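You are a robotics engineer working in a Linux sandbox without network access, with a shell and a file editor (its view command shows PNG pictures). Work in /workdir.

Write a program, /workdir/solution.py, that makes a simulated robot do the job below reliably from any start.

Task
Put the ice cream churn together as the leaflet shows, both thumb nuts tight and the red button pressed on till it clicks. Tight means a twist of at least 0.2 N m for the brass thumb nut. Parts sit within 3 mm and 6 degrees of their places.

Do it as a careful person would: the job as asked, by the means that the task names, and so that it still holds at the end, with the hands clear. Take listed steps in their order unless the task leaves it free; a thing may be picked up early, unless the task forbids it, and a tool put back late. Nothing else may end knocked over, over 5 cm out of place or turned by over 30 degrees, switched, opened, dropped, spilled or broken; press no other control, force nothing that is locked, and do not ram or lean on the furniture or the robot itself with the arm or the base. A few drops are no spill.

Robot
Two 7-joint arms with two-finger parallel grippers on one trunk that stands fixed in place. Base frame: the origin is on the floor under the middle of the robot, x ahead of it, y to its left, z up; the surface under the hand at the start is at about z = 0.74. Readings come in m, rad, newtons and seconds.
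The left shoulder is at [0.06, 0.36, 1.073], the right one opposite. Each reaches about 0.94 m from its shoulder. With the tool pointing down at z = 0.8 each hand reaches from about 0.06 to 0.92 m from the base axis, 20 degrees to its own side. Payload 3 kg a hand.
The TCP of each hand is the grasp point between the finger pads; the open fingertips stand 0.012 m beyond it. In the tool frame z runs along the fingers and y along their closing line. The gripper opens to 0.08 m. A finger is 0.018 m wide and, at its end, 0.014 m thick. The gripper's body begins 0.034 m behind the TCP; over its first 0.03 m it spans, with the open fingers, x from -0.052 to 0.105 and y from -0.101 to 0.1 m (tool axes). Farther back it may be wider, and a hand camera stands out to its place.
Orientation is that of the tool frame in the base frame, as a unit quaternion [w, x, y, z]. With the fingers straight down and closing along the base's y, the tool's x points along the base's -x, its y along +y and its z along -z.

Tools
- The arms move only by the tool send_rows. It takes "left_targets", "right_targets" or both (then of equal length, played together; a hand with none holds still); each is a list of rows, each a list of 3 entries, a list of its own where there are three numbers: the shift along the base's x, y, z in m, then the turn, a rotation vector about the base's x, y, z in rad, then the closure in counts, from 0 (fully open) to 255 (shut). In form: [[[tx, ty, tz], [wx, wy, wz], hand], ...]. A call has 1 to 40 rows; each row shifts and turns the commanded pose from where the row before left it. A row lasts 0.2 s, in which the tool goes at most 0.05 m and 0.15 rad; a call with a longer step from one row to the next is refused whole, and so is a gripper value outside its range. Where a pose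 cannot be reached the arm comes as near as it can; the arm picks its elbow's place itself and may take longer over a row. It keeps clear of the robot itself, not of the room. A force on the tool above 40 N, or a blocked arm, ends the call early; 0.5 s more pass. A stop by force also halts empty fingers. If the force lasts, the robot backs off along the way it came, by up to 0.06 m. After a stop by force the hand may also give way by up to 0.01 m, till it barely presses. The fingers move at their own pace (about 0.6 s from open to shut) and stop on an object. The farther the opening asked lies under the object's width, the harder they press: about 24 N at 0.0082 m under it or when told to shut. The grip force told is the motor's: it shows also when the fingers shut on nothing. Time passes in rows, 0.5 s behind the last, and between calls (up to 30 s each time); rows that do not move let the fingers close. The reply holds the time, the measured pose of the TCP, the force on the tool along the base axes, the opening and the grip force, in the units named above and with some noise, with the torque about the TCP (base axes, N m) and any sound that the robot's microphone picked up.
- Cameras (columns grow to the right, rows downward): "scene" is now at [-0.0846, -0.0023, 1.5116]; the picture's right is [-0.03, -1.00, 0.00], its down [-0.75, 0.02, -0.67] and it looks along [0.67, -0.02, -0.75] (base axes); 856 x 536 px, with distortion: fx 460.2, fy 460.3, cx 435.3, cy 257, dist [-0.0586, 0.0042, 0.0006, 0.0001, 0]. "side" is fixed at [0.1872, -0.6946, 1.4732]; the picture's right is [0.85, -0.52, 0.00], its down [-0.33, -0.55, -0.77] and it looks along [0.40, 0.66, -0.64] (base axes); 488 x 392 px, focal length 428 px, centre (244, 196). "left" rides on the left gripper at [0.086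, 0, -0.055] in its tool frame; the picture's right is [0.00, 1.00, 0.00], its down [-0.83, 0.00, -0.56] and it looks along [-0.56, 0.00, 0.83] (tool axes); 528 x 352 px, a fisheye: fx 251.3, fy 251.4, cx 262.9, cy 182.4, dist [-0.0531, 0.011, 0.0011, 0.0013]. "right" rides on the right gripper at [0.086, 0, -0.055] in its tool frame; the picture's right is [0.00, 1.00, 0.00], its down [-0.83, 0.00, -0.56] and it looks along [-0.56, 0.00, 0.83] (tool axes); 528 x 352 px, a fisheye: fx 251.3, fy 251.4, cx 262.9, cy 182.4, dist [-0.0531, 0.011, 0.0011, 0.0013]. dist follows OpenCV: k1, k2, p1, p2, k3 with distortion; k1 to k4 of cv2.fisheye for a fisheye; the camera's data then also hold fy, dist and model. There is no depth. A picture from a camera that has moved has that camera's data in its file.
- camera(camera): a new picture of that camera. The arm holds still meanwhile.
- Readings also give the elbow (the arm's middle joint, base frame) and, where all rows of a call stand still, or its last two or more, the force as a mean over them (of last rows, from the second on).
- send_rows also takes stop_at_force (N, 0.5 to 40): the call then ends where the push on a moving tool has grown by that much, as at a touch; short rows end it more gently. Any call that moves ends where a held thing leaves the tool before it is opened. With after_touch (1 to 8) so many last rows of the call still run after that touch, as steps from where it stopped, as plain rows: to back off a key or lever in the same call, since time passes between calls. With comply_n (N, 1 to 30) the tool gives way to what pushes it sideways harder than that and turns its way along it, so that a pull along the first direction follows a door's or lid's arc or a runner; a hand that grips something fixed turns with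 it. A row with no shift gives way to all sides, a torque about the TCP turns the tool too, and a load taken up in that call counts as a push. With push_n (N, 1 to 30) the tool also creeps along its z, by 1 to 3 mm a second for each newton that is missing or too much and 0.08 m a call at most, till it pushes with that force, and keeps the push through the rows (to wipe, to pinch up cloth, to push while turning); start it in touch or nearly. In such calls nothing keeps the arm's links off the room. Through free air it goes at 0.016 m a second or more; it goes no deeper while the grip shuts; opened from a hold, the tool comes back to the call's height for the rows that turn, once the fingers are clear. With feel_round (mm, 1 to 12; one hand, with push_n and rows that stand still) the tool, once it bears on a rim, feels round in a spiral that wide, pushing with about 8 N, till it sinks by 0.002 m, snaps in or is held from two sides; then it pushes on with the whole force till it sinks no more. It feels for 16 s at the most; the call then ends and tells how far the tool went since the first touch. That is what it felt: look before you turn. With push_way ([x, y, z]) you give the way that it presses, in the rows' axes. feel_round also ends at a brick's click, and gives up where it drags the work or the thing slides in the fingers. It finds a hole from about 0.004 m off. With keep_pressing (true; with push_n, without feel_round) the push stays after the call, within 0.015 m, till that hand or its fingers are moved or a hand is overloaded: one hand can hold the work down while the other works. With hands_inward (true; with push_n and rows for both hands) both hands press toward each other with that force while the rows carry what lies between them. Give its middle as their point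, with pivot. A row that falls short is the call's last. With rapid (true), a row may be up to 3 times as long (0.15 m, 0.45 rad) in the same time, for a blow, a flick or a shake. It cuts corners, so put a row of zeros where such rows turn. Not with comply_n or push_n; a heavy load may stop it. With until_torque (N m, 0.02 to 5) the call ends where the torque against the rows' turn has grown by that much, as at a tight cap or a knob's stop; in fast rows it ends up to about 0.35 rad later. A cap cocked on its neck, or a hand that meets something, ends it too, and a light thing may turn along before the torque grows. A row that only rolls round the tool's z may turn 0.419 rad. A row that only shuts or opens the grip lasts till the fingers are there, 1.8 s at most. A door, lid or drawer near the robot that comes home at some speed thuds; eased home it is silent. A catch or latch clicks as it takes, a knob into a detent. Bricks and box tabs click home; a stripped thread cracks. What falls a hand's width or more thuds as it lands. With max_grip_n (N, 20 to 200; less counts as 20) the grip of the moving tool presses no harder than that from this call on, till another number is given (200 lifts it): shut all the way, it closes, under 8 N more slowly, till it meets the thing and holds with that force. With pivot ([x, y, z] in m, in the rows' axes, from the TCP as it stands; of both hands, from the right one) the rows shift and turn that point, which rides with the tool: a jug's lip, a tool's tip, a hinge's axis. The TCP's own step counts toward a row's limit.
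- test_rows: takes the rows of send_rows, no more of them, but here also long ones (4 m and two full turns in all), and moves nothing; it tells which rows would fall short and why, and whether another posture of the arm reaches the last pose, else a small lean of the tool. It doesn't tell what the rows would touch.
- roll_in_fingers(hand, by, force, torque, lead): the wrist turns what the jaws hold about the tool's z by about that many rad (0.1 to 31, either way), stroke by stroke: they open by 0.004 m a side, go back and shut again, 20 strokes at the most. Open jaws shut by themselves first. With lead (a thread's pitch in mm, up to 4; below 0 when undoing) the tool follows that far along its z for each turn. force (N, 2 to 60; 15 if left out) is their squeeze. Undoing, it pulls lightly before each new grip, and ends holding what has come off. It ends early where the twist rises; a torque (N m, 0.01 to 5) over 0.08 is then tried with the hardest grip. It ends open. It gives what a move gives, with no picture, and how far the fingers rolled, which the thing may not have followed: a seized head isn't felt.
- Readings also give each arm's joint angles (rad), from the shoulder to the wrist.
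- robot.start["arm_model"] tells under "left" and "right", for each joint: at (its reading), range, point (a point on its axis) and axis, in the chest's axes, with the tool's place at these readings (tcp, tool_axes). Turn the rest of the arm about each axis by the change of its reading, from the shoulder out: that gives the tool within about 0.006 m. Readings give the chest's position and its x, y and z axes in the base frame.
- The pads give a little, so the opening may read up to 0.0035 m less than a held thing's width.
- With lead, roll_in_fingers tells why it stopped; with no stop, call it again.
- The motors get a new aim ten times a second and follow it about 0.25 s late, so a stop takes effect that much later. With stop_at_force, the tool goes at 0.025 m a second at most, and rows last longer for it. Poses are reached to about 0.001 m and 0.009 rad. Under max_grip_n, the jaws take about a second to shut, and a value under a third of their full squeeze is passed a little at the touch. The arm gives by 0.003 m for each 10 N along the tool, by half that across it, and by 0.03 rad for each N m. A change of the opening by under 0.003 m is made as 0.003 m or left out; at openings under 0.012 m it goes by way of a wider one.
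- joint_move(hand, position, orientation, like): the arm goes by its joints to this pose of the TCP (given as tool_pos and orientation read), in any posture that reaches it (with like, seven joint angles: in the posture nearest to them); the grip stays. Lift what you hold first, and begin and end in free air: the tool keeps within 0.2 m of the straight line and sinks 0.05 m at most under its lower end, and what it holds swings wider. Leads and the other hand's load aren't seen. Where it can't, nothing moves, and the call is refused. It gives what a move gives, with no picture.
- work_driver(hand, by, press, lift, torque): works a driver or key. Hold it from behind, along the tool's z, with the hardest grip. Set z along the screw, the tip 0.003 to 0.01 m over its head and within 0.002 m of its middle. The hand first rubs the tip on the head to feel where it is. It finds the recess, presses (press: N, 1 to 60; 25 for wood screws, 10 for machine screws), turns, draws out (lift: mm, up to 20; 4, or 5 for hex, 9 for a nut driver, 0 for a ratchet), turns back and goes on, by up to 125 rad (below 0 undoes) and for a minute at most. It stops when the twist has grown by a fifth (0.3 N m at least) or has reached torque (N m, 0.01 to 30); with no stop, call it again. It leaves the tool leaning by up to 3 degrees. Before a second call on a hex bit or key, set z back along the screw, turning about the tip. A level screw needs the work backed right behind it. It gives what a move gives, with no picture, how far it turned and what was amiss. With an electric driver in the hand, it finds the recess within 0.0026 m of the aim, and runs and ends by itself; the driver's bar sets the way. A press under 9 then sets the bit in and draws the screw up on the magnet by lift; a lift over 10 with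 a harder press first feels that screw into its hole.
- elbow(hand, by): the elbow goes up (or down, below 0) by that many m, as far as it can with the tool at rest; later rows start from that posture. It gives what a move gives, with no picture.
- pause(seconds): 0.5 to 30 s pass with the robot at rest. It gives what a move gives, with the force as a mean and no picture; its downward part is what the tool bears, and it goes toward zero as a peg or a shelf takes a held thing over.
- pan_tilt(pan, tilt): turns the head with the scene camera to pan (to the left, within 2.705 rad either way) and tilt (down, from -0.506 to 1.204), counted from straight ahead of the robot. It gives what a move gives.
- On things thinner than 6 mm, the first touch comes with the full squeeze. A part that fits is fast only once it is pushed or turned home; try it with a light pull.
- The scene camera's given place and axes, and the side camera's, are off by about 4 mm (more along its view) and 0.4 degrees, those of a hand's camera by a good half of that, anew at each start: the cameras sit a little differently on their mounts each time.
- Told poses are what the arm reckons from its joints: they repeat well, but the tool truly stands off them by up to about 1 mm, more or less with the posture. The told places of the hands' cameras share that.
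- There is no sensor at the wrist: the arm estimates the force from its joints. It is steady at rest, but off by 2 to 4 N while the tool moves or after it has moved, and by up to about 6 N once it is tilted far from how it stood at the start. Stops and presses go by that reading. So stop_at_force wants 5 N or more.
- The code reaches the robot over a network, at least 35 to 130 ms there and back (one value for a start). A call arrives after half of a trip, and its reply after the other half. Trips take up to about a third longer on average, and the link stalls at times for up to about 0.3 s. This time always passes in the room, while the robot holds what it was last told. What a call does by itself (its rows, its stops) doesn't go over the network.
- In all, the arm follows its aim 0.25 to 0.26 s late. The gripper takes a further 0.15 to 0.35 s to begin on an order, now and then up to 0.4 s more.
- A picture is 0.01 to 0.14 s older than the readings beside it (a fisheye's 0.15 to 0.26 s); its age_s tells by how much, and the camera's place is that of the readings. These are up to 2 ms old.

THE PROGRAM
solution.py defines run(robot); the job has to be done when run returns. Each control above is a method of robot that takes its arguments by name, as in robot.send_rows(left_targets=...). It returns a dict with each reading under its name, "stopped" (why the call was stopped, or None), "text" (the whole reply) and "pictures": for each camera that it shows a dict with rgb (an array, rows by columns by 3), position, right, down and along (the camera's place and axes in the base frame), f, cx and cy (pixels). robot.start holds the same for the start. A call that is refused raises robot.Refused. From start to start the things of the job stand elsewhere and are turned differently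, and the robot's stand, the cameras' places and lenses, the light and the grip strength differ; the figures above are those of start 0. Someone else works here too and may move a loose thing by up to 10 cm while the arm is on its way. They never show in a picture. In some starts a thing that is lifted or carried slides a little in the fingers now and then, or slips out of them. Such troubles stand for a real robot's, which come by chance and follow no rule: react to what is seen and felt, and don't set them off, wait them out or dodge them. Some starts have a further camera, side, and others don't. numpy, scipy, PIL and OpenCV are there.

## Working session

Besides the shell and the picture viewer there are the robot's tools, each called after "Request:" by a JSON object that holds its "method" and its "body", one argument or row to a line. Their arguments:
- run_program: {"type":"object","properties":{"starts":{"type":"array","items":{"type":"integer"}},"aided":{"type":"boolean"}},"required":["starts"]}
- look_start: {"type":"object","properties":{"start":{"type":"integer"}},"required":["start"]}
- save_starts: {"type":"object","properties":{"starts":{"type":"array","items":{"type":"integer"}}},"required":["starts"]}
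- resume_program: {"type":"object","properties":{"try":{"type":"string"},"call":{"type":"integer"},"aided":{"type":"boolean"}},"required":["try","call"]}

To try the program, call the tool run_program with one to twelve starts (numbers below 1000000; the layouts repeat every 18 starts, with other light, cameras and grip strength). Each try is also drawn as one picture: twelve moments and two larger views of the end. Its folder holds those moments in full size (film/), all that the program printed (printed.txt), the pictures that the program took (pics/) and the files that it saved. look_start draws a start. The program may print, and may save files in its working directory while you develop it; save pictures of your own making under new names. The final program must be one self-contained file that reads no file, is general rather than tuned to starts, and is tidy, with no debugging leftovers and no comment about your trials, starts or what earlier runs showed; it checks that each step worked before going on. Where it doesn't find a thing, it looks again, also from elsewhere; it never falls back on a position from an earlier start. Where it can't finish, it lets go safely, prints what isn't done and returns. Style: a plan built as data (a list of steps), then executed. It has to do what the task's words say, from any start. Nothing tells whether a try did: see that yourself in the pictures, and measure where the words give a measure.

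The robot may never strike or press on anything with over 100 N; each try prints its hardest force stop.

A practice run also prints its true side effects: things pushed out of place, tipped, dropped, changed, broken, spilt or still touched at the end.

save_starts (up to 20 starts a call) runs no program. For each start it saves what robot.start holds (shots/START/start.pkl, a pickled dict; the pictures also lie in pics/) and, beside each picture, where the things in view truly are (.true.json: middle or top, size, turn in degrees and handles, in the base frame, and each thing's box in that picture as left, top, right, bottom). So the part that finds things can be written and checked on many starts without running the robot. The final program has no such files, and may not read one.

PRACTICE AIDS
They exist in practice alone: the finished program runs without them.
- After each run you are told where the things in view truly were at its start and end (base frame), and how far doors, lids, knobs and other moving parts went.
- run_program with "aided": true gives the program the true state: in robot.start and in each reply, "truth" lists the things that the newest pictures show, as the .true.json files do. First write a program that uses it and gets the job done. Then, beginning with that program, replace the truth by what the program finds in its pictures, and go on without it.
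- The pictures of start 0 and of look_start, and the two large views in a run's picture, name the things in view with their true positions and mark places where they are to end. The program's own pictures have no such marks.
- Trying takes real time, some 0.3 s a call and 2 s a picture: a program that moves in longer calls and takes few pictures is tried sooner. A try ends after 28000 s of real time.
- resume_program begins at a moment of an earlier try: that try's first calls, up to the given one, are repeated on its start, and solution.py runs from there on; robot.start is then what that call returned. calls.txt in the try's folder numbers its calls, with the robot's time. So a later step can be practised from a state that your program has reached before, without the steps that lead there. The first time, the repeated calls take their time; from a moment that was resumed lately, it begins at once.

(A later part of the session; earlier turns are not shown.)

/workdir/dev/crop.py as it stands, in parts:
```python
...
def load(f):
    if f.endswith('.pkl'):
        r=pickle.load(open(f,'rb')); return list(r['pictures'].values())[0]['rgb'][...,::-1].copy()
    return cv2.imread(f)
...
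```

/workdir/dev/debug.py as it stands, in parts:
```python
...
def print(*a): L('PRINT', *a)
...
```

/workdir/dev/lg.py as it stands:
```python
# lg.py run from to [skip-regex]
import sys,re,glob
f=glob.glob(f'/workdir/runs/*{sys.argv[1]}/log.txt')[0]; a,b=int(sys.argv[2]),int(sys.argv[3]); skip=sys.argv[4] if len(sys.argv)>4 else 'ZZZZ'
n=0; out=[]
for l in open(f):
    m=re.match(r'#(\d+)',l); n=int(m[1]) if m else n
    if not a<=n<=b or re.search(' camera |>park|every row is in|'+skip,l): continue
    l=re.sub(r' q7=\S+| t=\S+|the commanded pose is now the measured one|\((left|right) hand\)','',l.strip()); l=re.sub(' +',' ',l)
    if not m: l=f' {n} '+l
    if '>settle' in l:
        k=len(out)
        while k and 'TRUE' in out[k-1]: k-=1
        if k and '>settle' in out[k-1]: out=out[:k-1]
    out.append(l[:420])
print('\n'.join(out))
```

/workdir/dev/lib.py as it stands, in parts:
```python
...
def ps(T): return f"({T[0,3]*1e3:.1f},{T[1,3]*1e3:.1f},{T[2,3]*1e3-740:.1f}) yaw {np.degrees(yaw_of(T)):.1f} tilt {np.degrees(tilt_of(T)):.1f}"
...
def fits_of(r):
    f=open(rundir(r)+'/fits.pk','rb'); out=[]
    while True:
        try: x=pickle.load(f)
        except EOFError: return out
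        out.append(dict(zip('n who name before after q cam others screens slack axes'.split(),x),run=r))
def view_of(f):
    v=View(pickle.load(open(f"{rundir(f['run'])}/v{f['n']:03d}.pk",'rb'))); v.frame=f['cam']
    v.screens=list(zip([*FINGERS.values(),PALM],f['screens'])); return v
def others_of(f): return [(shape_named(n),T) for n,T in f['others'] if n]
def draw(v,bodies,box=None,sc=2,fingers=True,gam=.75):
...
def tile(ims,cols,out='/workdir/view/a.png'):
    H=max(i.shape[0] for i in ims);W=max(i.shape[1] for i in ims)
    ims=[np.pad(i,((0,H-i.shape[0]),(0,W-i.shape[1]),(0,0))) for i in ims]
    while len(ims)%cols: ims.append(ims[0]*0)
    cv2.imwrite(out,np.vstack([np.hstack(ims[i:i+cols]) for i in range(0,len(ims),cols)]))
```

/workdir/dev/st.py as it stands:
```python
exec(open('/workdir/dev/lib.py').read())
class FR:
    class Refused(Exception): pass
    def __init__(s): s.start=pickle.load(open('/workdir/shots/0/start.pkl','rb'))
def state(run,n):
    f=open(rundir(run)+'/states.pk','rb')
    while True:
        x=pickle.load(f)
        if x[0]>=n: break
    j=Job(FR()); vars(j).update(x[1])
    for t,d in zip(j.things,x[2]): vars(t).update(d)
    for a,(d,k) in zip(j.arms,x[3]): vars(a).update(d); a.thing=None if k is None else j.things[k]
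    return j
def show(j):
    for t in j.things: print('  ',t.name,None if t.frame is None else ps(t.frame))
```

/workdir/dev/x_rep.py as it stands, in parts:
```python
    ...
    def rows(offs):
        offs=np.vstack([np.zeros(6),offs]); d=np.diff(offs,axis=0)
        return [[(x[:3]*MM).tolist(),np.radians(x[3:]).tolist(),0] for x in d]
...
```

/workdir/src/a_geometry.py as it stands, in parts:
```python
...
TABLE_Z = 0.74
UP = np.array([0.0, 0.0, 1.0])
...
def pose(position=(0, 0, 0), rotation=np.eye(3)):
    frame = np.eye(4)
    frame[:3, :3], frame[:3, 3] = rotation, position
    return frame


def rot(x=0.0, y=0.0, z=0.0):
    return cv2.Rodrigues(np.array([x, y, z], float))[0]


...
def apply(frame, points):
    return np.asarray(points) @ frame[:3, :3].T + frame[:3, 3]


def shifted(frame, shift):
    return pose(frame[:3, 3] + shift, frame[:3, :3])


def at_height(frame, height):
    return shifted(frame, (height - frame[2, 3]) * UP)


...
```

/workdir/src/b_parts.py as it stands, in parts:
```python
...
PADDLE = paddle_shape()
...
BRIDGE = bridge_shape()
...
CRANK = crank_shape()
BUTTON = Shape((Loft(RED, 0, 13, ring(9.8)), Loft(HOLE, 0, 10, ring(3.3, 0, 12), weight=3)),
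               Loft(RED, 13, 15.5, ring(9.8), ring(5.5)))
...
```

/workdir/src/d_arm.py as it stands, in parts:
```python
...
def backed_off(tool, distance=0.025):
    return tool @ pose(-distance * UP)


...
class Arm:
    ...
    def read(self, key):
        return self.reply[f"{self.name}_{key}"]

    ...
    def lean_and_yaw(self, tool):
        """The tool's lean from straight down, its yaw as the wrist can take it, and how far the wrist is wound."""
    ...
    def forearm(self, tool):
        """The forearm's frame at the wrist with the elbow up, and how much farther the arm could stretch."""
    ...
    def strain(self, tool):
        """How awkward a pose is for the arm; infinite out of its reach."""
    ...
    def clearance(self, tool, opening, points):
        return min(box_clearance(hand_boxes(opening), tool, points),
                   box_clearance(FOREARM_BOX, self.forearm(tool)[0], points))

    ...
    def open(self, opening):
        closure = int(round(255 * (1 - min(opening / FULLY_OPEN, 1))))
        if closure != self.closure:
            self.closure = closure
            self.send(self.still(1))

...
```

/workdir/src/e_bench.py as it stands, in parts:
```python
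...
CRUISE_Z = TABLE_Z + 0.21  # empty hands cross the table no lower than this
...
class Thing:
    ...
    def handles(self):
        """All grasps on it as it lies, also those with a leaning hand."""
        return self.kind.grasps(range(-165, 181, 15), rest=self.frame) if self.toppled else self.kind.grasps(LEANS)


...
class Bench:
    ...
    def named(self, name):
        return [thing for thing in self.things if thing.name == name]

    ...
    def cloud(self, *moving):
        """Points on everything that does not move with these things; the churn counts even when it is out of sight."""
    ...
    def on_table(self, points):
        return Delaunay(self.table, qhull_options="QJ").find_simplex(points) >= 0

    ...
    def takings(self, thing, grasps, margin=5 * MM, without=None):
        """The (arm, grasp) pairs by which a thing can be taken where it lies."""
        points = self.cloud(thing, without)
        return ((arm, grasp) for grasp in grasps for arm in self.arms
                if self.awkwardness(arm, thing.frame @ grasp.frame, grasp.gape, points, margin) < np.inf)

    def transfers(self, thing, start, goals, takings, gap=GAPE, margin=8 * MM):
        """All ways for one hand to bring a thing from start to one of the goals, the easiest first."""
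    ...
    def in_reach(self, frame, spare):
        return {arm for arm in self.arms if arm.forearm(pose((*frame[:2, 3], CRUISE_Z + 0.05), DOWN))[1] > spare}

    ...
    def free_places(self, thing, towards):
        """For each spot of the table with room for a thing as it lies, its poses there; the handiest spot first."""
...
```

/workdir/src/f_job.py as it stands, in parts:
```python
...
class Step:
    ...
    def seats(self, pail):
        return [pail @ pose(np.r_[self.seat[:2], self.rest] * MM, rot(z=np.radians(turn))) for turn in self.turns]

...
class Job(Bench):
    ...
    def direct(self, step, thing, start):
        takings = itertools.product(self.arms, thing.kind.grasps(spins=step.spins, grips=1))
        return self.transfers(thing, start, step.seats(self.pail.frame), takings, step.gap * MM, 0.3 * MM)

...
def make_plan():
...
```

```bash
cd /workdir && cat > /tmp/t3.py <<'E'
exec(open('/workdir/dev/st.py').read())
for run,n in (('029_start106',286),('029_start124',280),('029_start142',30)):
    j=state(run,n); print(run); 
    for t in j.things[:3]: print('  ',t.name,None if t.frame is None else ps(t.frame))
    th=max(j.named('nut'),key=lambda t:t.frame[0,3]); print(ps(th.frame))
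    arm=j.arms[0]; rows=[]
    for g in th.handles():
        tool=th.frame@g.frame; over=backed_off(tool)
        s=max(arm.strain(tool), arm.strain(at_height(over, max(tool[2, 3] + 0.1, CRUISE_Z))))
        if s<np.inf:
            c=[min(arm.clearance(f,g.gape,apply(t.frame,t.kind.shape.cloud)) for f in (tool,over,shifted(over,.03*UP),shifted(over,.06*UP)))*1e3 for t in j.things[:2]]
            rows.append((min(c),np.degrees(np.linalg.norm(arm.lean_and_yaw(tool)[0])),np.degrees(arm.lean_and_yaw(tool)[1]),s,arm.forearm(tool)[1]*1e3,*c))
    for r in sorted(rows)[::-1][:6]: print('   ',np.round(r,1))
    print(len(list(j.takings(th,th.handles()))))
E
python3 /tmp/t3.py; python3 dev/lg.py 029_start106 280 288 | cut -c1-200
```

```text
029_start106
   pail (680.4,-78.4,0.0) yaw 108.6 tilt 0.0
   leaflet (1096.4,113.8,0.0) yaw 4.3 tilt 0.0
   carton (1136.0,616.2,0.0) yaw -10.9 tilt 0.0
(877.7,91.2,0.0) yaw 31.4 tilt 0.0
    [ 30.   30.  -43.6   1.7   8.4  30.   30. ]
    [  19.9   30.  -208.6    1.6   13.8   19.9   30. ]
    [ 19.9  30.  -28.6   1.4  13.8  19.9  30. ]
    [  14.5   45.  -208.6    2.6   26.9   14.5   30. ]
    [   7.1   45.  -193.6    2.1   27.2    7.1   30. ]
    [  5.5  30.  -13.6   1.3  14.6   5.5  30. ]
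7
029_start124
   pail (692.3,-70.0,0.0) yaw 106.6 tilt 0.0
   leaflet (1080.5,123.1,0.0) yaw 4.5 tilt 0.0
   carton (1116.8,620.0,0.0) yaw -9.0 tilt 0.0
(665.1,20.0,134.0) yaw -100.1 tilt 0.0
    [ 15.9  30.  -70.1   1.7 181.7  15.9  30. ]
    [ 15.4  15.  -70.1   0.6 151.4  15.4  30. ]
    [ 14.7  30.  -85.1   1.6 163.1  14.7  30. ]
    [ 14.4  15.  -85.1   0.7 141.2  14.4  30. ]
    [ 13.9  15.  -70.1   0.6  69.1  13.9  30. ]
    [ 13.7   0.  -70.1   0.  112.8  13.7  30. ]
102
029_start142
   pail (681.3,-71.4,0.0) yaw 116.0 tilt 0.0
   leaflet (1077.2,121.1,0.0) yaw 4.8 tilt 0.0
   carton (1109.6,615.1,0.0) yaw -8.2 tilt 0.0
(876.6,89.7,0.0) yaw 3.0 tilt 0.0
    [ 30.   30.  -42.    1.6   9.9  30.   30. ]
    [ 17.6  30.  -27.    1.3  14.7  17.6  30. ]
    [  17.6   30.  -207.     1.6   14.7   17.6   30. ]
    [  12.8   45.  -207.     2.5   27.6   12.8   30. ]
    [   4.1   45.  -192.     2.2   27.7    4.1   30. ]
    [   3.1   30.  -192.     1.5   15.     3.1   30. ]
4
#280 screw_down {left: 3} (647.7,11.5,175.6) F[-0.6,-0.9,-1.5] Tz-0.03 o=36.2 g=0.2
#281 confirm>look_at>travel {left: 4} (649.0,10.1,185.1) F[1.2,1.8,-1.1] Tz-0.04 o=36.2 g=0.1
#282 travel>_o>open {left: 1} (649.0,10.0,185.1) F[1.1,1.5,-0.8] Tz-0.03 o=79.6 g=0.1
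 283 fit refine pail q=0.78 (680.2,-78.2,1.3) yaw 108.2 tilt 0.0 d=[-1.2 -0.6 1.3] r=[ 0. -0. -1.7]
 283 fit check_churn pail q=0.85 (680.4,-78.4,0.6) yaw 108.6 tilt 0.0 d=[ 0.3 -0.1 0.6] r=[-0. 0. 0.4]
 283 fit confirm nut q=0.65 (650.2,10.9,134.6) yaw -47.2 tilt 0.1 d=[0.2 1.4 0.6] r=[-0.1 -0.1 16.1]
 283 PRINT SEATED nut [ 94.28 0.08 134.56] 0.65
 283 fit confirm nut q=0.63 (649.8,11.0,134.0) yaw -48.0 tilt 0.0 d=[-0.2 1.4 0. ] r=[-0. -0. 15.3]
#284 inspect>look_at>travel {left: 18} (806.1,115.1,64.7) F[0.5,0.0,0.7] Tz0.05 o=79.6 g=0.1
 285 fit refine nut q=0.71 (877.7,91.2,-0.3) yaw 31.4 tilt 0.0 d=[-2.2 1. -0.3] r=[-0. 0. -0.8]
 285 detect nut 0.2s 0.74 (877.7,91.1,0.0) yaw 31.5 tilt 0.0; 0.73 (877.7,91.1,0.0) yaw 31.4 tilt 0.0
 285 PRINT nut: no hand can bring the nut to the pail
#286 inspect>look_at>travel {left: 4} (806.1,115.2,64.9) F[0.5,-0.1,0.6] Tz0.06 o=79.6 g=0.1
 287 fit refine nut q=0.73 (877.6,90.9,-0.3) yaw 30.6 tilt 0.0 d=[-0.1 -0.3 -0.3] r=[ 0. 0. -0.8]
 287 detect nut 0.2s 0.75 (877.6,90.9,0.0) yaw 30.6 tilt 0.0; 0.73 (877.6,90.9,0.0) yaw 30.8 tilt 0.0
 287 PRINT nut: no hand can bring the nut to the pail
#288 inspect>look_at>travel {left: 4} (806.1,115.2,64.9) F[0.3,-0.1,0.7] Tz0.06 o=79.6 g=0.1
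```

```bash
cd /workdir && cat > /tmp/t3.py <<'E'
exec(open('/workdir/dev/st.py').read())
j=state('029_start106',286); step=make_plan()[5]
th=max(j.named('nut'),key=lambda t:t.frame[0,3]); seat=step.seats(j.pail.frame)[0]; print(ps(seat),[a.name for a in j.in_reach(seat,.008)])
show(j)
takings=list(j.takings(th,th.handles())); print([a.name for a,g in takings])
hands={a for a,_ in takings},j.in_reach(seat,.008)
spots=[p for p in j.free_places(th,seat[:3,3]) if all(arms&j.in_reach(p[0],.03) for arms in hands)]
print(len(spots))
for k,p in enumerate(spots[:150:6]):
    T=j.transfers(th,th.frame,p,takings); print(k*6,ps(p[0])[:14],len(T),len(j.direct(step,th,p[0])))
E
python3 /tmp/t3.py
```

```text
(710.5,-167.4,140.0) yaw 108.6 tilt 0.0 ['right']
   pail (680.4,-78.4,0.0) yaw 108.6 tilt 0.0
   leaflet (1096.4,113.8,0.0) yaw 4.3 tilt 0.0
   carton (1136.0,616.2,0.0) yaw -10.9 tilt 0.0
   lid (680.4,-79.0,93.5) yaw -11.3 tilt 0.0
   bridge (680.6,-79.2,126.0) yaw 108.8 tilt 0.0
   can (680.2,-78.9,12.0) yaw -11.5 tilt 0.0
   paddle (680.3,-78.8,16.0) yaw 18.5 tilt 0.0
   crank (558.7,112.6,0.0) yaw -34.8 tilt 0.0
   nut (649.8,11.0,134.0) yaw -48.0 tilt 0.0
   nut (877.7,91.2,0.0) yaw 31.4 tilt 0.0
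   button (634.8,-179.6,0.0) yaw -0.8 tilt 0.0
['left', 'left', 'left', 'left', 'left', 'left', 'left']
16
0 (700.0,50.0,0. 2 0
6 (575.0,0.0,0.0 0 0
12 (625.0,150.0,0 17 0
```

```bash
cd /workdir && cat >> /tmp/t3.py <<'E'
print()
for y in np.arange(.3,-.31,-.025):
    s='%6.3f '%y
    for x in np.arange(.4,.85,.025):
        P=pose((x,y,TABLE_Z)); room=cKDTree(j.cloud(th)[:,:2]).query([x,y])[0]
        if room<.03 or len(j.in_reach(P,.01))<2: s+='     ' if room>.03 else '  #  '; continue
        T=j.transfers(th,th.frame,[P@pose(rotation=rot(z=k*np.pi/4)) for k in range(8)],takings); s+='%s%1d,%-2d'%('*' if j.on_table(np.array([x,y])) else ' ',min(9,len(T)),min(9,len(j.direct(step,th,P))))
    print(s)
E
python3 /tmp/t3.py | tail -26; python3 - <<'E'
import json,glob,numpy as np
for k in range(18):
    T={}
    for f in glob.glob(f'/workdir/shots/{k}/pics/*.true.json'):
        d=json.load(open(f))
        for t in (d if isinstance(d,list) else d.get('things',d.get('truth',[]))): T[t['name']+str(t.get('centre'))]=t
    if k==16: print(list(T))
E
```

```text
 0.300  9,9  9,9  9,9  9,9                                                                       
 0.275  9,9  9,9  9,9  9,9  9,9                                                                  
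 0.250  9,9  9,9  9,9  9,9  9,9  9,9  9,9                                                        
 0.225  9,9  9,9  9,9  9,9  9,9  9,9  9,9  9,9                                                   
 0.200  9,9  9,9  9,9  9,9  9,9  9,9  9,9  9,9 *9,9                                              
 0.175  9,9  9,9  9,9  9,9  9,9  9,9  9,9  9,9 *9,9 *9,9                                         
 0.150  9,9  9,9  9,9  9,9  9,9  8,9   #    #  *9,0 *9,0 *9,0                                    
 0.125  9,9  9,9  9,9  9,9  9,9   #    #    #    #  *9,0 *9,0 *9,0                               
 0.100  9,9  9,9  9,9  9,9  9,9   #    #    #    #    #  *8,0 *9,0                               
 0.075  9,9  9,9  9,9  9,9  9,9  8,9   #    #    #    #  *0,0 *6,0 *6,0                          
 0.050  9,9  9,9  9,9  9,9  9,9  6,9  2,9 *0,0   #    #    #    #  *2,0 *5,0                     
 0.025  9,9  9,9  9,9  9,9  8,9  5,9  0,9 *0,0 *0,0   #    #    #    #  *0,0                     
-0.000  9,9  9,9  9,9  9,9  9,9  4,9  2,9 *0,0 *0,0   #    #    #    #    #    #                 
-0.025  9,9  9,9  9,9  9,9  8,9  7,9  4,9 *1,0   #    #    #    #    #    #    #    #            
-0.050  9,9  9,9  9,9  9,9  9,9  7,9  3,0   #    #    #    #    #    #    #    #    #            
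-0.075  9,9  9,9  9,9  9,9  9,9  8,9  5,0   #    #    #    #    #    #    #    #    #            
-0.100  9,9  9,9  9,9  9,9  9,9  8,9  5,0   #    #    #    #    #    #    #    #    #            
-0.125  9,9  9,9  9,9  9,9  9,9  9,9  9,0 *2,0   #    #    #    #    #    #    #    #            
-0.150  9,9  9,9  9,9  9,9  9,9  9,9  9,9  5,0   #    #    #    #    #    #    #                 
-0.175  9,9  9,9  9,9  9,9  9,9  9,9  9,9  8,9   #    #    #    #    #    #    #                 
-0.200  9,9  9,9  9,9  9,9  9,9  9,9  9,9  9,9  5,9   #    #         #    #                      
-0.225  9,9  9,9  9,9  9,9  9,9  9,9  9,9  9,9                                                   
-0.250  9,9  9,9  9,9  9,9  9,9  9,9  9,9                                                        
-0.275  9,9  9,9  9,9  9,9  9,9                                                                  
-0.300  9,9  9,9  9,9  9,9                                                                       
['wooden churn pail[0.74, 0.15, 0.815]', 'churn can[0.643, 0.395, 0.784]', 'churn paddle[0.818, 0.357, 0.821]', 'blue can lid[0.831, 0.502, 0.754]', 'red churn bridge[0.558, -0.135, 0.753]', 'churn crank[0.582, 0.097, 0.762]', 'brass thumb nut[0.876, 0.091, 0.748]', 'brass thumb nut[0.59, 0.178, 0.748]', 'red crank button[0.632, -0.179, 0.748]']
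```

```bash
cd /workdir && python3 dev/lg.py 029_start114 418 460 'pail q|TRUE (pail|can|lid|bridge|nut)' | cut -c1-170; echo ...; python3 dev/lg.py 029_start114 562 582 'pail q|TRUE (pail|can|lid|bridge|nut)' | cut -c1-170
```

```text
#419 put_on>insert>settle {right: 4} (663.6,126.4,198.3) F[-1.0,0.6,1.1] Tz-0.1 o=19.0 g=27.1
#420 put_on>insert>lower {right: 8,stop_at_force: 7.0} (663.9,126.5,193.9) F[-1.7,0.3,1.7] Tz0.0 o=19.0 g=26.9 stopped in row 8 : touch
 420 TRUE button (664,127) z 179..195 yaw 165.0 tilt 1
#421 put_on>insert {right: 2} (663.5,126.2,197.2) F[-1.6,-0.1,1.0] Tz-0.2 o=19.0 g=27.1
 421 TRUE button (664,127) z 182..199 yaw 165.0 tilt 1
 422 fit check_hold button q=0.40 (663.2,129.9,180.7) yaw -4.3 tilt 0.2 d=[0.2 0. 0. ] r=[ 0. -0. 0.]
 422 fit check_hold button q=0.47 (663.1,128.6,181.4) yaw -4.0 tilt 0.2 d=[ 1.4 0.1 -3.7] r=[ 0. -0. -0.2]
 422 fit check_hold button q=0.04 (663.8,130.1,167.6) yaw -6.7 tilt 0.2 d=[-0.1 -0.4 -0.9] r=[0. 0. 2.5]
#427 put_on>insert>settle {right: 4} (663.3,124.7,198.0) F[-0.8,1.7,0.2] Tz-0.1 o=19.0 g=27.1
 427 TRUE button (664,126) z 183..199 yaw 165.0 tilt 1
#428 put_on>insert>lower {right: 8,stop_at_force: 7.0} (663.4,125.5,193.8) F[-0.4,0.8,1.3] Tz0.0 o=19.0 g=26.7 stopped in row 8 : touch
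 428 TRUE button (664,126) z 179..195 yaw 165.0 tilt 1
#429 put_on>insert {right: 2} (663.3,125.1,197.3) F[-0.8,-0.1,0.3] Tz-0.27 o=19.0 g=27.0
 429 TRUE button (664,126) z 182..199 yaw 165.0 tilt 1
 430 fit check_hold button q=0.45 (663.3,129.7,180.8) yaw -4.4 tilt 0.2 d=[-0.7 -0.1 -0. ] r=[ 0. -0. 0.3]
 430 fit check_hold button q=0.47 (662.9,127.9,182.0) yaw -4.0 tilt 0.2 d=[ 1. 0.1 -4.2] r=[-0. -0. -0.]
 430 fit check_hold button q=0.08 (664.1,128.4,168.9) yaw -8.5 tilt 0.2 d=[ 0.5 -0.8 -2.2] r=[0. 0. 4.4]
#432 put_on>insert>settle {right: 4} (663.7,127.1,198.5) F[-1.0,0.0,1.5] Tz-0.19 o=19.0 g=27.3
 432 TRUE button (664,128) z 183..200 yaw 165.0 tilt 1
#433 put_on>insert>lower {right: 8,stop_at_force: 7.0} (664.4,127.4,194.0) F[-0.6,-0.5,1.5] Tz0.02 o=19.0 g=27.4 stopped in row 8 : touch
 433 TRUE button (665,129) z 179..195 yaw 165.0 tilt 1
#434 put_on>insert {right: 2} (663.7,127.5,197.3) F[-0.7,-0.1,1.2] Tz-0.18 o=19.0 g=26.8
 434 TRUE button (664,129) z 182..199 yaw 165.0 tilt 1
 435 fit check_hold button q=0.46 (663.6,131.5,180.8) yaw -4.6 tilt 0.2 d=[-0.2 -0.1 -0. ] r=[ 0. -0. 0.5]
 435 fit check_hold button q=0.45 (663.4,130.3,181.5) yaw -4.9 tilt 0.2 d=[ 1.1 -0. -3.7] r=[ 0. -0. 0.8]
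 435 fit check_hold button q=0.17 (663.8,130.4,166.9) yaw -5.8 tilt 0.2 d=[ 0.9 -0.3 -0.2] r=[0. 0. 1.8]
#440 put_on>insert>settle {right: 4} (663.2,123.4,198.0) F[-1.4,0.5,1.0] Tz-0.08 o=19.0 g=26.7
 440 TRUE button (664,125) z 183..199 yaw 165.0 tilt 1
#441 put_on>insert>lower {right: 8,stop_at_force: 7.0} (663.8,124.1,193.8) F[-0.5,0.0,2.3] Tz-0.12 o=19.0 g=27.5 stopped in row 8 : touch
 441 TRUE button (665,125) z 178..195 yaw 165.0 tilt 1
#442 put_on>insert {right: 2} (663.9,123.7,197.0) F[-1.2,-0.1,0.5] Tz-0.08 o=19.0 g=26.7
 443 fit check_hold button q=0.41 (663.6,128.2,180.5) yaw -4.0 tilt 0.0 d=[-0.6 0.1 -0. ] r=[ 0. -0. -0.1]
 443 fit check_hold button q=0.44 (663.5,128.1,180.6) yaw -3.3 tilt 0.0 d=[-0.5 0.2 -3.1] r=[-0. -0. -0.8]
 443 fit check_hold button q=0.11 (664.5,125.2,172.8) yaw -9.0 tilt 0.0 d=[ 2.3 -0.7 -6.4] r=[0. 0. 4.9]
#445 put_on>insert>settle {right: 4} (663.8,124.9,197.9) F[0.3,0.4,1.4] Tz-0.03 o=19.0 g=27.5
#446 put_on>insert>lower {right: 8,stop_at_force: 7.0} (664.6,125.5,193.8) F[-0.1,0.5,2.4] Tz0.03 o=19.0 g=27.6 stopped in row 8 : touch
 446 TRUE button (665,127) z 179..195 yaw 166.0 tilt 1
#447 put_on>insert {right: 2} (664.0,125.4,197.0) F[-0.2,0.6,0.2] Tz-0.08 o=19.0 g=26.8
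 448 fit check_hold button q=0.39 (663.8,129.8,180.5) yaw -3.9 tilt 0.2 d=[-0.5 0. -0. ] r=[ 0. -0. -0.]
 448 fit check_hold button q=0.41 (663.6,129.0,181.0) yaw -3.4 tilt 0.2 d=[ 0.3 0.1 -3.5] r=[-0. -0. -0.6]
 448 fit check_hold button q=0.11 (665.1,126.9,170.8) yaw -10.9 tilt 0.2 d=[ 2.4 -1.1 -4.3] r=[0. 0. 7.]
#452 put_on>insert>settle {right: 4} (662.4,125.0,198.1) F[-1.6,0.4,0.7] Tz-0.09 o=19.0 g=27.4
#453 put_on>insert>lower {right: 8,stop_at_force: 7.0} (662.9,125.6,194.0) F[-1.1,0.9,1.5] Tz-0.03 o=19.0 g=27.5 stopped in row 8 : touch
#454 put_on>insert {right: 2} (662.4,125.3,197.3) F[-1.1,0.9,0.8] Tz-0.14 o=19.0 g=27.6
 454 TRUE button (663,126) z 182..198 yaw 165.0 tilt 1
 455 fit check_hold button q=0.37 (662.4,129.9,180.8) yaw -4.4 tilt 0.1 d=[-0.8 -0.1 -0. ] r=[ 0. -0. 0.3]
 455 fit check_hold button q=0.35 (662.1,128.4,181.5) yaw -4.4 tilt 0.1 d=[ 0.8 0.1 -3.7] r=[ 0. -0. 0.3]
 455 fit check_hold button q=0.16 (663.2,130.5,167.6) yaw -8.2 tilt 0.1 d=[-1.4 -0.6 -0.8] r=[ 0. -0. 4.2]
#456 put_on>insert>settle {right: 2} (664.1,126.0,197.7) F[-0.7,0.8,0.6] Tz-0.19 o=19.0 g=26.9
 456 TRUE button (665,127) z 182..199 yaw 165.0 tilt 1
#457 put_on>insert>lower {right: 8,stop_at_force: 7.0} (664.7,126.4,193.9) F[-0.4,1.2,1.3] Tz-0.14 o=19.0 g=26.9 stopped in row 8 : touch
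 457 TRUE button (665,128) z 179..195 yaw 165.0 tilt 1
#458 put_on>insert {right: 2} (664.0,126.4,197.1) F[-0.5,1.2,-0.4] Tz-0.18 o=19.0 g=26.8
 458 TRUE button (665,128) z 182..198 yaw 165.0 tilt 1
 459 TRUE button (665,127) z 182..198 yaw 165.0 tilt 1
 459 fit check_hold button q=0.39 (663.8,131.0,180.6) yaw -4.0 tilt 0.1 d=[-0.7 0.1 -0. ] r=[ 0. -0. -0.1]
 459 fit check_hold button q=0.35 (664.5,128.3,182.1) yaw -8.0 tilt 0.1 d=[ 1.9 -0.6 -4.5] r=[ 0. -0. 3.9]
 459 fit check_hold button q=0.11 (664.7,129.7,168.0) yaw -8.4 tilt 0.1 d=[ 0.5 -0.6 -1.4] r=[0. 0. 4.3]
#460 put_on>insert>settle {right: 2} (662.0,126.5,197.6) F[-1.0,0.4,-0.8] Tz-0.17 o=19.0 g=26.9
 460 TRUE button (663,127) z 182..199 yaw 165.0 tilt 1
...
#564 fetch>take>settle {left: 4} (548.9,-78.9,15.0) F[-0.7,-0.6,0.1] Tz0.04 o=43.9 g=0.1
#565 fetch>take>shut {left: 1,max_grip_n: 200} (548.9,-78.8,14.9) F[-0.6,-0.7,0.1] Tz0.03 o=19.0 g=26.8
 565 TRUE button (549,-78) z 0..16 yaw 165.0 tilt 0
#566 put_on>fetch>take {left: 1} (548.9,-78.9,14.9) F[-0.6,-0.6,0.1] Tz0.04 o=19.0 g=26.7
 567 fit take button q=0.60 (547.9,-80.1,0.0) yaw -5.4 tilt 0.0 d=[-1.1 -1.4 0. ] r=[-0. 0. -0.7]
#568 put_on>travel {left: 29} (661.8,129.5,210.7) F[0.3,1.0,0.2] Tz0.05 o=19.0 g=26.9
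 568 TRUE button (662,130) z 196..212 yaw 165.0 tilt 0
 569 TRUE button (662,131) z 196..212 yaw 165.0 tilt 0
 569 fit check_hold button q=0.46 (660.8,127.3,195.9) yaw -4.6 tilt 0.0 d=[-1. 0.1 -0. ] r=[-0. -0. -0.1]
 569 fit check_hold button q=0.54 (661.0,130.2,197.5) yaw -5.0 tilt 0.0 d=[ 1.9 0.1 -4.6] r=[-0. -0. 0.3]
 569 fit check_hold button q=0.23 (660.8,127.7,186.3) yaw -4.8 tilt 0.0 d=[-0.6 0.1 -4.5] r=[-0. -0. 0.1]
 569 fit check_churn paddle q=0.95 (663.7,131.6,16.0) yaw -5.0 tilt 0.0 d=[ 1. 2.5 -0. ] r=[-0. 0. 0.1]
#570 put_on {left: 3} (663.2,132.2,204.4) F[1.2,0.6,0.8] Tz-0.01 o=19.0 g=27.1
 570 TRUE button (663,133) z 190..206 yaw 164.0 tilt 0
 571 fit check_hold button q=0.51 (661.9,129.6,189.6) yaw -5.3 tilt 0.0 d=[-1.5 -0.1 -0. ] r=[ 0. -0. 0.1]
 571 fit check_hold button q=0.56 (662.3,133.2,191.6) yaw -5.5 tilt 0.0 d=[ 2.2 -0.1 -5.1] r=[-0. -0. 0.3]
 571 fit check_hold button q=0.22 (662.2,126.7,182.0) yaw -4.6 tilt 0.0 d=[-4.4 0.4 -6.5] r=[-0. -0. -0.6]
 571 fit check_churn paddle q=0.97 (663.5,131.5,16.0) yaw -4.8 tilt 0.0 d=[-0.2 -0.1 0. ] r=[ 0. -0. 0.1]
#573 put_on>insert>settle {left: 4} (664.7,132.5,196.9) F[-0.9,-1.7,0.0] Tz0.06 o=19.0 g=27.4
 573 TRUE button (665,133) z 182..198 yaw 165.0 tilt 0
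#574 put_on>insert>lower {left: 9,stop_at_force: 7.0} (664.4,131.9,186.5) F[-0.2,-0.6,5.6] Tz0.01 o=19.0 g=27.5
 574 TRUE button (664,133) z 172..188 yaw 165.0 tilt 0
#575 let_go>_o>open {left: 1} (664.2,131.9,186.6) F[0.5,0.0,1.4] Tz0.0 o=30.9 g=0.0
#576 put_on {left: 3} (664.7,132.6,209.9) F[0.7,-1.0,-0.4] Tz-0.02 o=30.9 g=0.0
#577 confirm>look_at>travel {left: 4} (661.3,129.8,231.7) F[0.9,0.0,-0.4] Tz-0.17 o=30.9 g=0.1
#578 travel>_o>open {left: 1} (661.6,130.0,231.3) F[1.3,0.0,-1.1] Tz-0.16 o=79.9 g=0.0
 579 fit confirm button q=0.98 (663.4,133.9,174.0) yaw -3.7 tilt 0.0 d=[-0. 2.9 2. ] r=[-0. 0. 0.8]
 579 PRINT SEATED button [ 2.68 0.43 173.95] 0.98
 579 fit confirm button q=0.90 (663.3,132.7,172.0) yaw -0.2 tilt 0.0 d=[-0.1 1.7 0. ] r=[-0. -0. 4.3]
#580 click_on>shut {left: 1,max_grip_n: 200} (661.6,130.0,231.3) F[1.3,0.0,-1.1] Tz-0.16 o=0.0 g=16.1
#582 click_on>settle {left: 4} (663.7,132.4,204.5) F[-0.4,-1.7,-0.9] Tz-0.04 o=0.0 g=16.6
```

```bash
cd /workdir && grep -h -E "fit take button" runs/02[579]_*/log.txt | grep "tilt 0" | awk '{print $4}' | sort | tr '\n' ' '; for s in 111 114; do awk '/^#/{n=$1} /fit (take|refine) button/{print n,$0}' runs/029_start$s/log.txt | cut -c1-150; done; cat > /tmp/t4.py <<'E'
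exec(open('/workdir/dev/lib.py').read())
ims=[]
for r in ('029_start114','029_start111','029_start117'):
    for f in [f for f in fits_of(r) if f['name']=='button' and f['who']=='take']:
        v=view_of(f); ims+= [draw(v,[(BUTTON,f[k])],(213,215,313,315),4) for k in ('before','after')]
tile(ims,4)
E
python3 /tmp/t4.py
```

```text
q=0.41 q=0.42 q=0.42 q=0.43 q=0.43 q=0.44 q=0.44 q=0.44 q=0.46 q=0.48 q=0.48 q=0.49 q=0.49 q=0.50 q=0.53 q=0.53 q=0.55 q=0.55 q=0.56 q=0.57 q=0.57 q=0.57 q=0.57 q=0.58 q=0.58 q=0.58 q=0.58 q=0.58 q=0.58 q=0.60 q=0.60 q=0.60 q=0.61 q=0.61 q=0.61 q=0.61 q=0.62 q=0.62 q=0.62 q=0.64 q=0.65 q=0.75 #501     fit refine button q=0.95 (534.0,-124.0,0.2) yaw -3.6 tilt 0.0 d=[-0.4 -0.3  0.2] r=[ 0.   0.  -5.2]
#504     fit refine button q=0.96 (533.9,-123.9,0.2) yaw 7.3 tilt 0.0 d=[-0.1  0.1  0.2] r=[ 0.  -0.   5.7]
#509     fit take button q=0.55 (533.2,-123.5,0.0) yaw 0.9 tilt 0.0 d=[-0.5  0.4  0. ] r=[ 0.  -0.  -0.7]
#398     fit refine button q=1.00 (589.2,-281.5,0.2) yaw -8.5 tilt 0.0 d=[1.3 1.1 0.2] r=[ 0.   0.  -8.1]
#401     fit refine button q=0.98 (589.0,-281.4,0.3) yaw 5.5 tilt 0.0 d=[-0.2  0.   0.3] r=[0. 0. 6.]
#406     fit take button q=0.49 (589.0,-280.2,0.0) yaw -0.4 tilt 0.0 d=[-0.1  1.3  0. ] r=[ 0. -0.  0.]
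#558     fit refine button q=0.98 (549.0,-78.5,0.2) yaw -3.5 tilt 0.0 d=[-1.  -3.5  0.2] r=[-0.  -0.   1.3]
#561     fit refine button q=0.92 (549.1,-78.7,0.3) yaw -4.9 tilt 0.0 d=[ 0.1 -0.1  0.3] r=[-0.   0.  -0.2]
#567     fit take button q=0.60 (547.9,-80.1,0.0) yaw -5.4 tilt 0.0 d=[-1.1 -1.4  0. ] r=[-0.   0.  -0.7]
```

View /workdir/view/a.png

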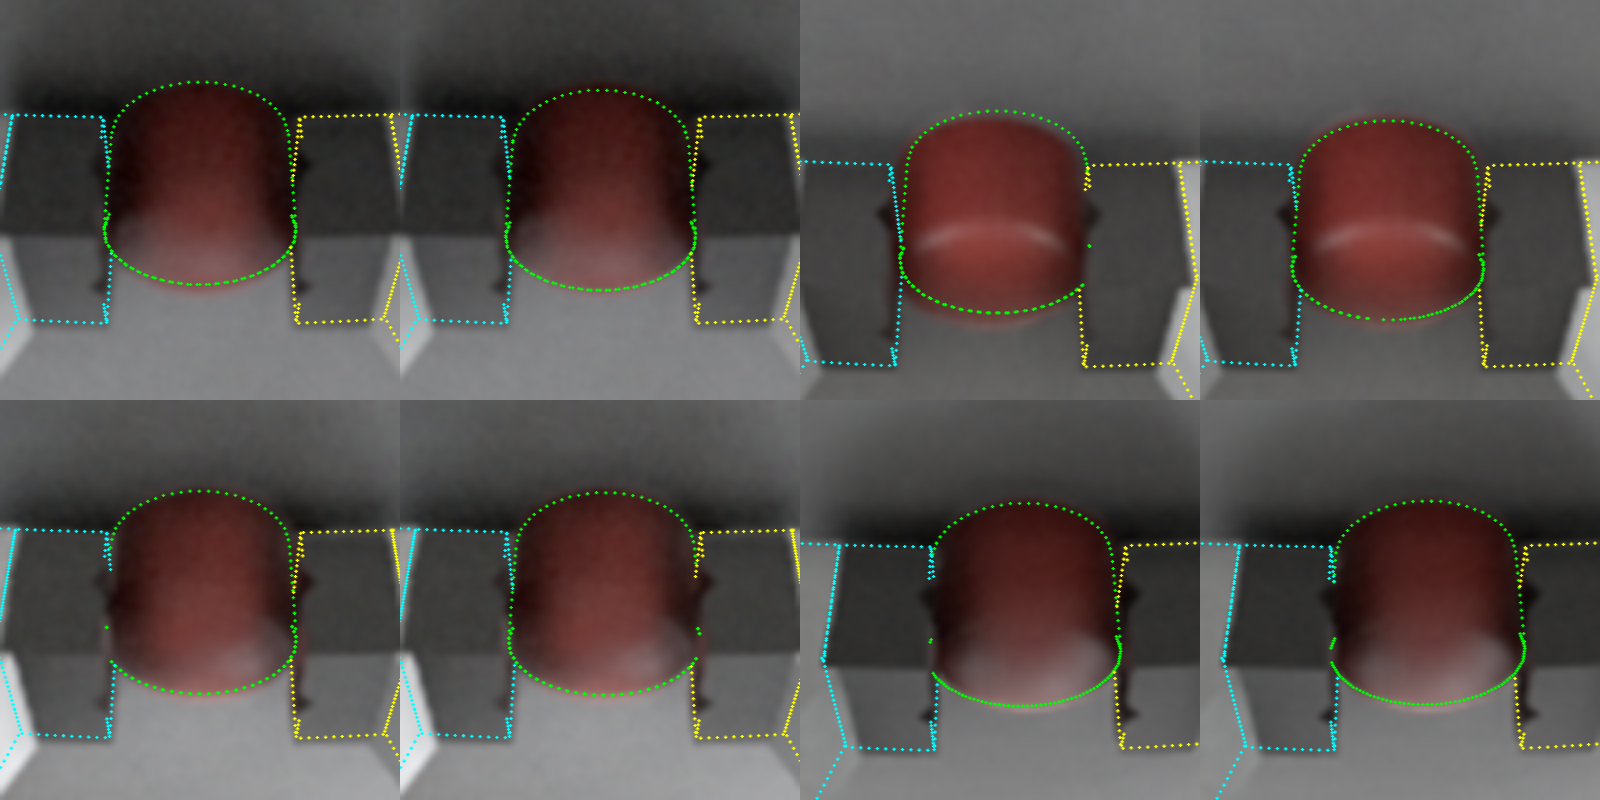

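```bash
cd /workdir && python3 dev/lg.py 029_start114 405 414 'TRUE (pail|can|lid|bridge|nut)' | cut -c1-150; python3 dev/lg.py 029_start111 510 518 'TRUE (pail|can|lid|bridge|nut)' | cut -c1-150; cat > /tmp/t4.py <<'E'
exec(open('/workdir/dev/lib.py').read())
ims=[]
for r,n0 in (('029_start114',405),('029_start111',510)):
    for f in [f for f in fits_of(r) if f['name']=='paddle' and f['who']=='check_churn' and n0<f['n']<n0+8]:
        v=view_of(f); ims+= [draw(v,[(PADDLE,f['after'])]+[b for b in others_of(f) if b[0] in (BUTTON,CRANK,BRIDGE)],(203,130,323,300),4)]
tile(ims,4)
E
python3 /tmp/t4.py
```

```text
#405 put_on>fetch>take {right: 1} (589.0,-282.0,14.9) F[0.0,1.0,1.3] Tz-0.2 o=19.0 g=27.3
 406 fit take button q=0.49 (589.0,-280.2,0.0) yaw -0.4 tilt 0.0 d=[-0.1 1.3 0. ] r=[ 0. -0. 0.]
#407 put_on>travel {right: 39} (663.0,130.3,210.1) F[-0.3,0.1,1.6] Tz-0.21 o=19.0 g=26.6
 407 TRUE button (664,131) z 195..211 yaw 165.0 tilt 1
 408 fit check_hold button q=0.54 (663.0,131.4,195.2) yaw -4.2 tilt 0.2 d=[-0.6 0. -0. ] r=[ 0. -0. -0.1]
 408 fit check_hold button q=0.61 (663.0,134.1,193.6) yaw -4.0 tilt 0.3 d=[-3.3 0.3 -1.4] r=[ 0. -0. -0.2]
 408 fit check_hold button q=0.59 (663.3,136.9,191.8) yaw -3.6 tilt 0.3 d=[ -6.1 0.2 -10.6] r=[-0. -0. -0.6]
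 408 fit refine pail q=0.77 (663.2,131.6,-0.3) yaw 86.7 tilt 0.0 d=[-0.3 1.1 -0.3] r=[-0. -0. 1.]
 408 fit check_churn pail q=0.90 (663.7,131.1,-0.2) yaw 85.5 tilt 0.0 d=[ 0.5 -0.6 -0.2] r=[-0. 0. -1.2]
 408 fit check_churn paddle q=0.79 (663.0,131.1,16.0) yaw -4.6 tilt 0.0 d=[-0.6 -0. 0. ] r=[ 0. -0. 0.]
#409 put_on {right: 3} (663.2,127.7,206.1) F[-0.8,1.4,1.9] Tz-0.18 o=19.0 g=27.0
 409 TRUE button (664,129) z 191..207 yaw 165.0 tilt 1
 410 fit check_hold button q=0.58 (663.0,131.5,189.5) yaw -4.2 tilt 0.3 d=[0. 0.2 0. ] r=[ 0. 0. -0.5]
 410 fit check_hold button q=0.61 (662.7,129.9,190.5) yaw -3.2 tilt 0.3 d=[ 1.6 0.3 -3.9] r=[ 0. -0. -1.5]
 410 fit check_hold button q=0.57 (663.3,134.1,187.9) yaw -3.8 tilt 0.3 d=[ -2.6 0.1 -12.4] r=[-0. -0. -0.9]
 410 fit refine pail q=0.73 (663.5,131.3,-0.1) yaw 86.4 tilt 0.0 d=[-0.2 0.3 -0.1] r=[-0. -0. 0.9]
 410 fit check_churn pail q=0.90 (663.7,131.1,-0.4) yaw 86.0 tilt 0.0 d=[ 0.2 -0.3 -0.4] r=[-0. 0. -0.3]
 410 fit check_churn paddle q=0.64 (662.8,129.2,16.0) yaw -4.0 tilt 0.0 d=[-0.2 -1.8 -0. ] r=[ 0. -0. 0.]
#413 put_on>insert>settle {right: 4} (663.0,125.4,198.1) F[-1.5,0.8,1.8] Tz-0.01 o=19.0 g=27.1
 413 TRUE button (664,126) z 183..199 yaw 166.0 tilt 1
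#414 put_on>insert>lower {right: 8,stop_at_force: 7.0} (663.1,125.4,193.7) F[-0.5,1.3,2.9] Tz0.05 o=19.0 g=27.0 stopped in row 8 : touch
 414 TRUE button (664,127) z 179..195 yaw 166.0 tilt 1
#510 put_on>travel {right: 26} (647.7,33.9,210.1) F[1.5,-0.2,1.7] Tz0.12 o=18.6 g=36.1
 510 TRUE button (648,35) z 195..211 yaw 59.0 tilt 0
 511 fit check_hold button q=0.58 (647.4,34.1,194.5) yaw 8.4 tilt 0.3 d=[ 0.2 -0.3 -0. ] r=[ 0. -0. 0.]
 511 fit check_hold button q=0.59 (647.4,33.3,195.0) yaw 8.7 tilt 0.3 d=[ 1. -0.3 -3.5] r=[ 0. -0. -0.3]
 511 fit check_hold button q=0.57 (647.5,34.4,194.4) yaw 8.4 tilt 0.3 d=[ -0. -0.3 -13.8] r=[ 0. -0. 0.1]
 511 fit refine pail q=0.71 (645.4,34.7,-0.2) yaw 83.6 tilt 0.0 d=[ 0.2 -0.6 -0.2] r=[-0. -0. -0.1]
 511 fit check_churn pail q=0.89 (645.7,34.1,-0.5) yaw 82.9 tilt 0.0 d=[ 0.3 -0.6 -0.5] r=[-0. -0. -0.7]
 511 fit check_churn paddle q=0.88 (645.7,33.9,16.0) yaw -7.1 tilt 0.0 d=[-0.5 -0.3 0. ] r=[ 0. -0. 0.1]
#512 put_on {right: 3} (647.9,32.9,203.7) F[0.7,0.2,1.3] Tz0.15 o=18.6 g=36.4
 512 TRUE button (648,34) z 188..204 yaw 58.0 tilt 0
 513 fit check_hold button q=0.59 (647.7,33.6,188.2) yaw 8.0 tilt 0.3 d=[-0.7 0. -0. ] r=[-0. -0. 0.]
 513 fit check_hold button q=0.60 (647.4,32.3,189.1) yaw 8.3 tilt 0.3 d=[ 0.7 0.1 -4. ] r=[-0. -0. -0.3]
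 513 fit check_hold button q=0.25 (647.8,36.3,181.4) yaw 8.2 tilt 0.3 d=[-3.4 0.2 -7.3] r=[-0. -0. -0.2]
 513 fit refine pail q=0.69 (645.4,34.7,-0.1) yaw 83.4 tilt 0.0 d=[-0.3 0.7 -0.1] r=[-0. -0. 0.5]
 513 fit refine pail q=0.68 (645.4,34.8,-0.0) yaw 83.4 tilt 0.0 d=[-0.3 0.7 -0. ] r=[-0. -0. 0.5]
 513 fit check_churn pail q=0.87 (645.7,34.4,-0.3) yaw 83.5 tilt 0.0 d=[ 0.2 -0.3 -0.3] r=[-0. -0. 0.1]
 513 fit check_churn paddle q=0.68 (645.3,32.5,16.0) yaw -6.4 tilt 0.0 d=[-0.3 -1.8 -0. ] r=[ 0. -0. 0.]
#516 put_on>insert>settle {right: 4} (645.9,31.7,196.7) F[-0.6,0.9,1.7] Tz0.2 o=18.6 g=35.5
 516 TRUE button (646,32) z 181..197 yaw 58.0 tilt 0
#517 put_on>insert>lower {right: 8,stop_at_force: 7.0} (645.8,31.9,194.2) F[0.5,0.8,1.7] Tz0.18 o=18.6 g=35.9 stopped in row 7 : touch
 517 TRUE button (646,33) z 179..195 yaw 58.0 tilt 0
#518 put_on>insert {right: 2} (645.8,31.7,198.2) F[-0.2,1.5,-0.2] Tz0.12 o=18.6 g=35.8
 518 TRUE button (646,33) z 183..199 yaw 58.0 tilt 0
```

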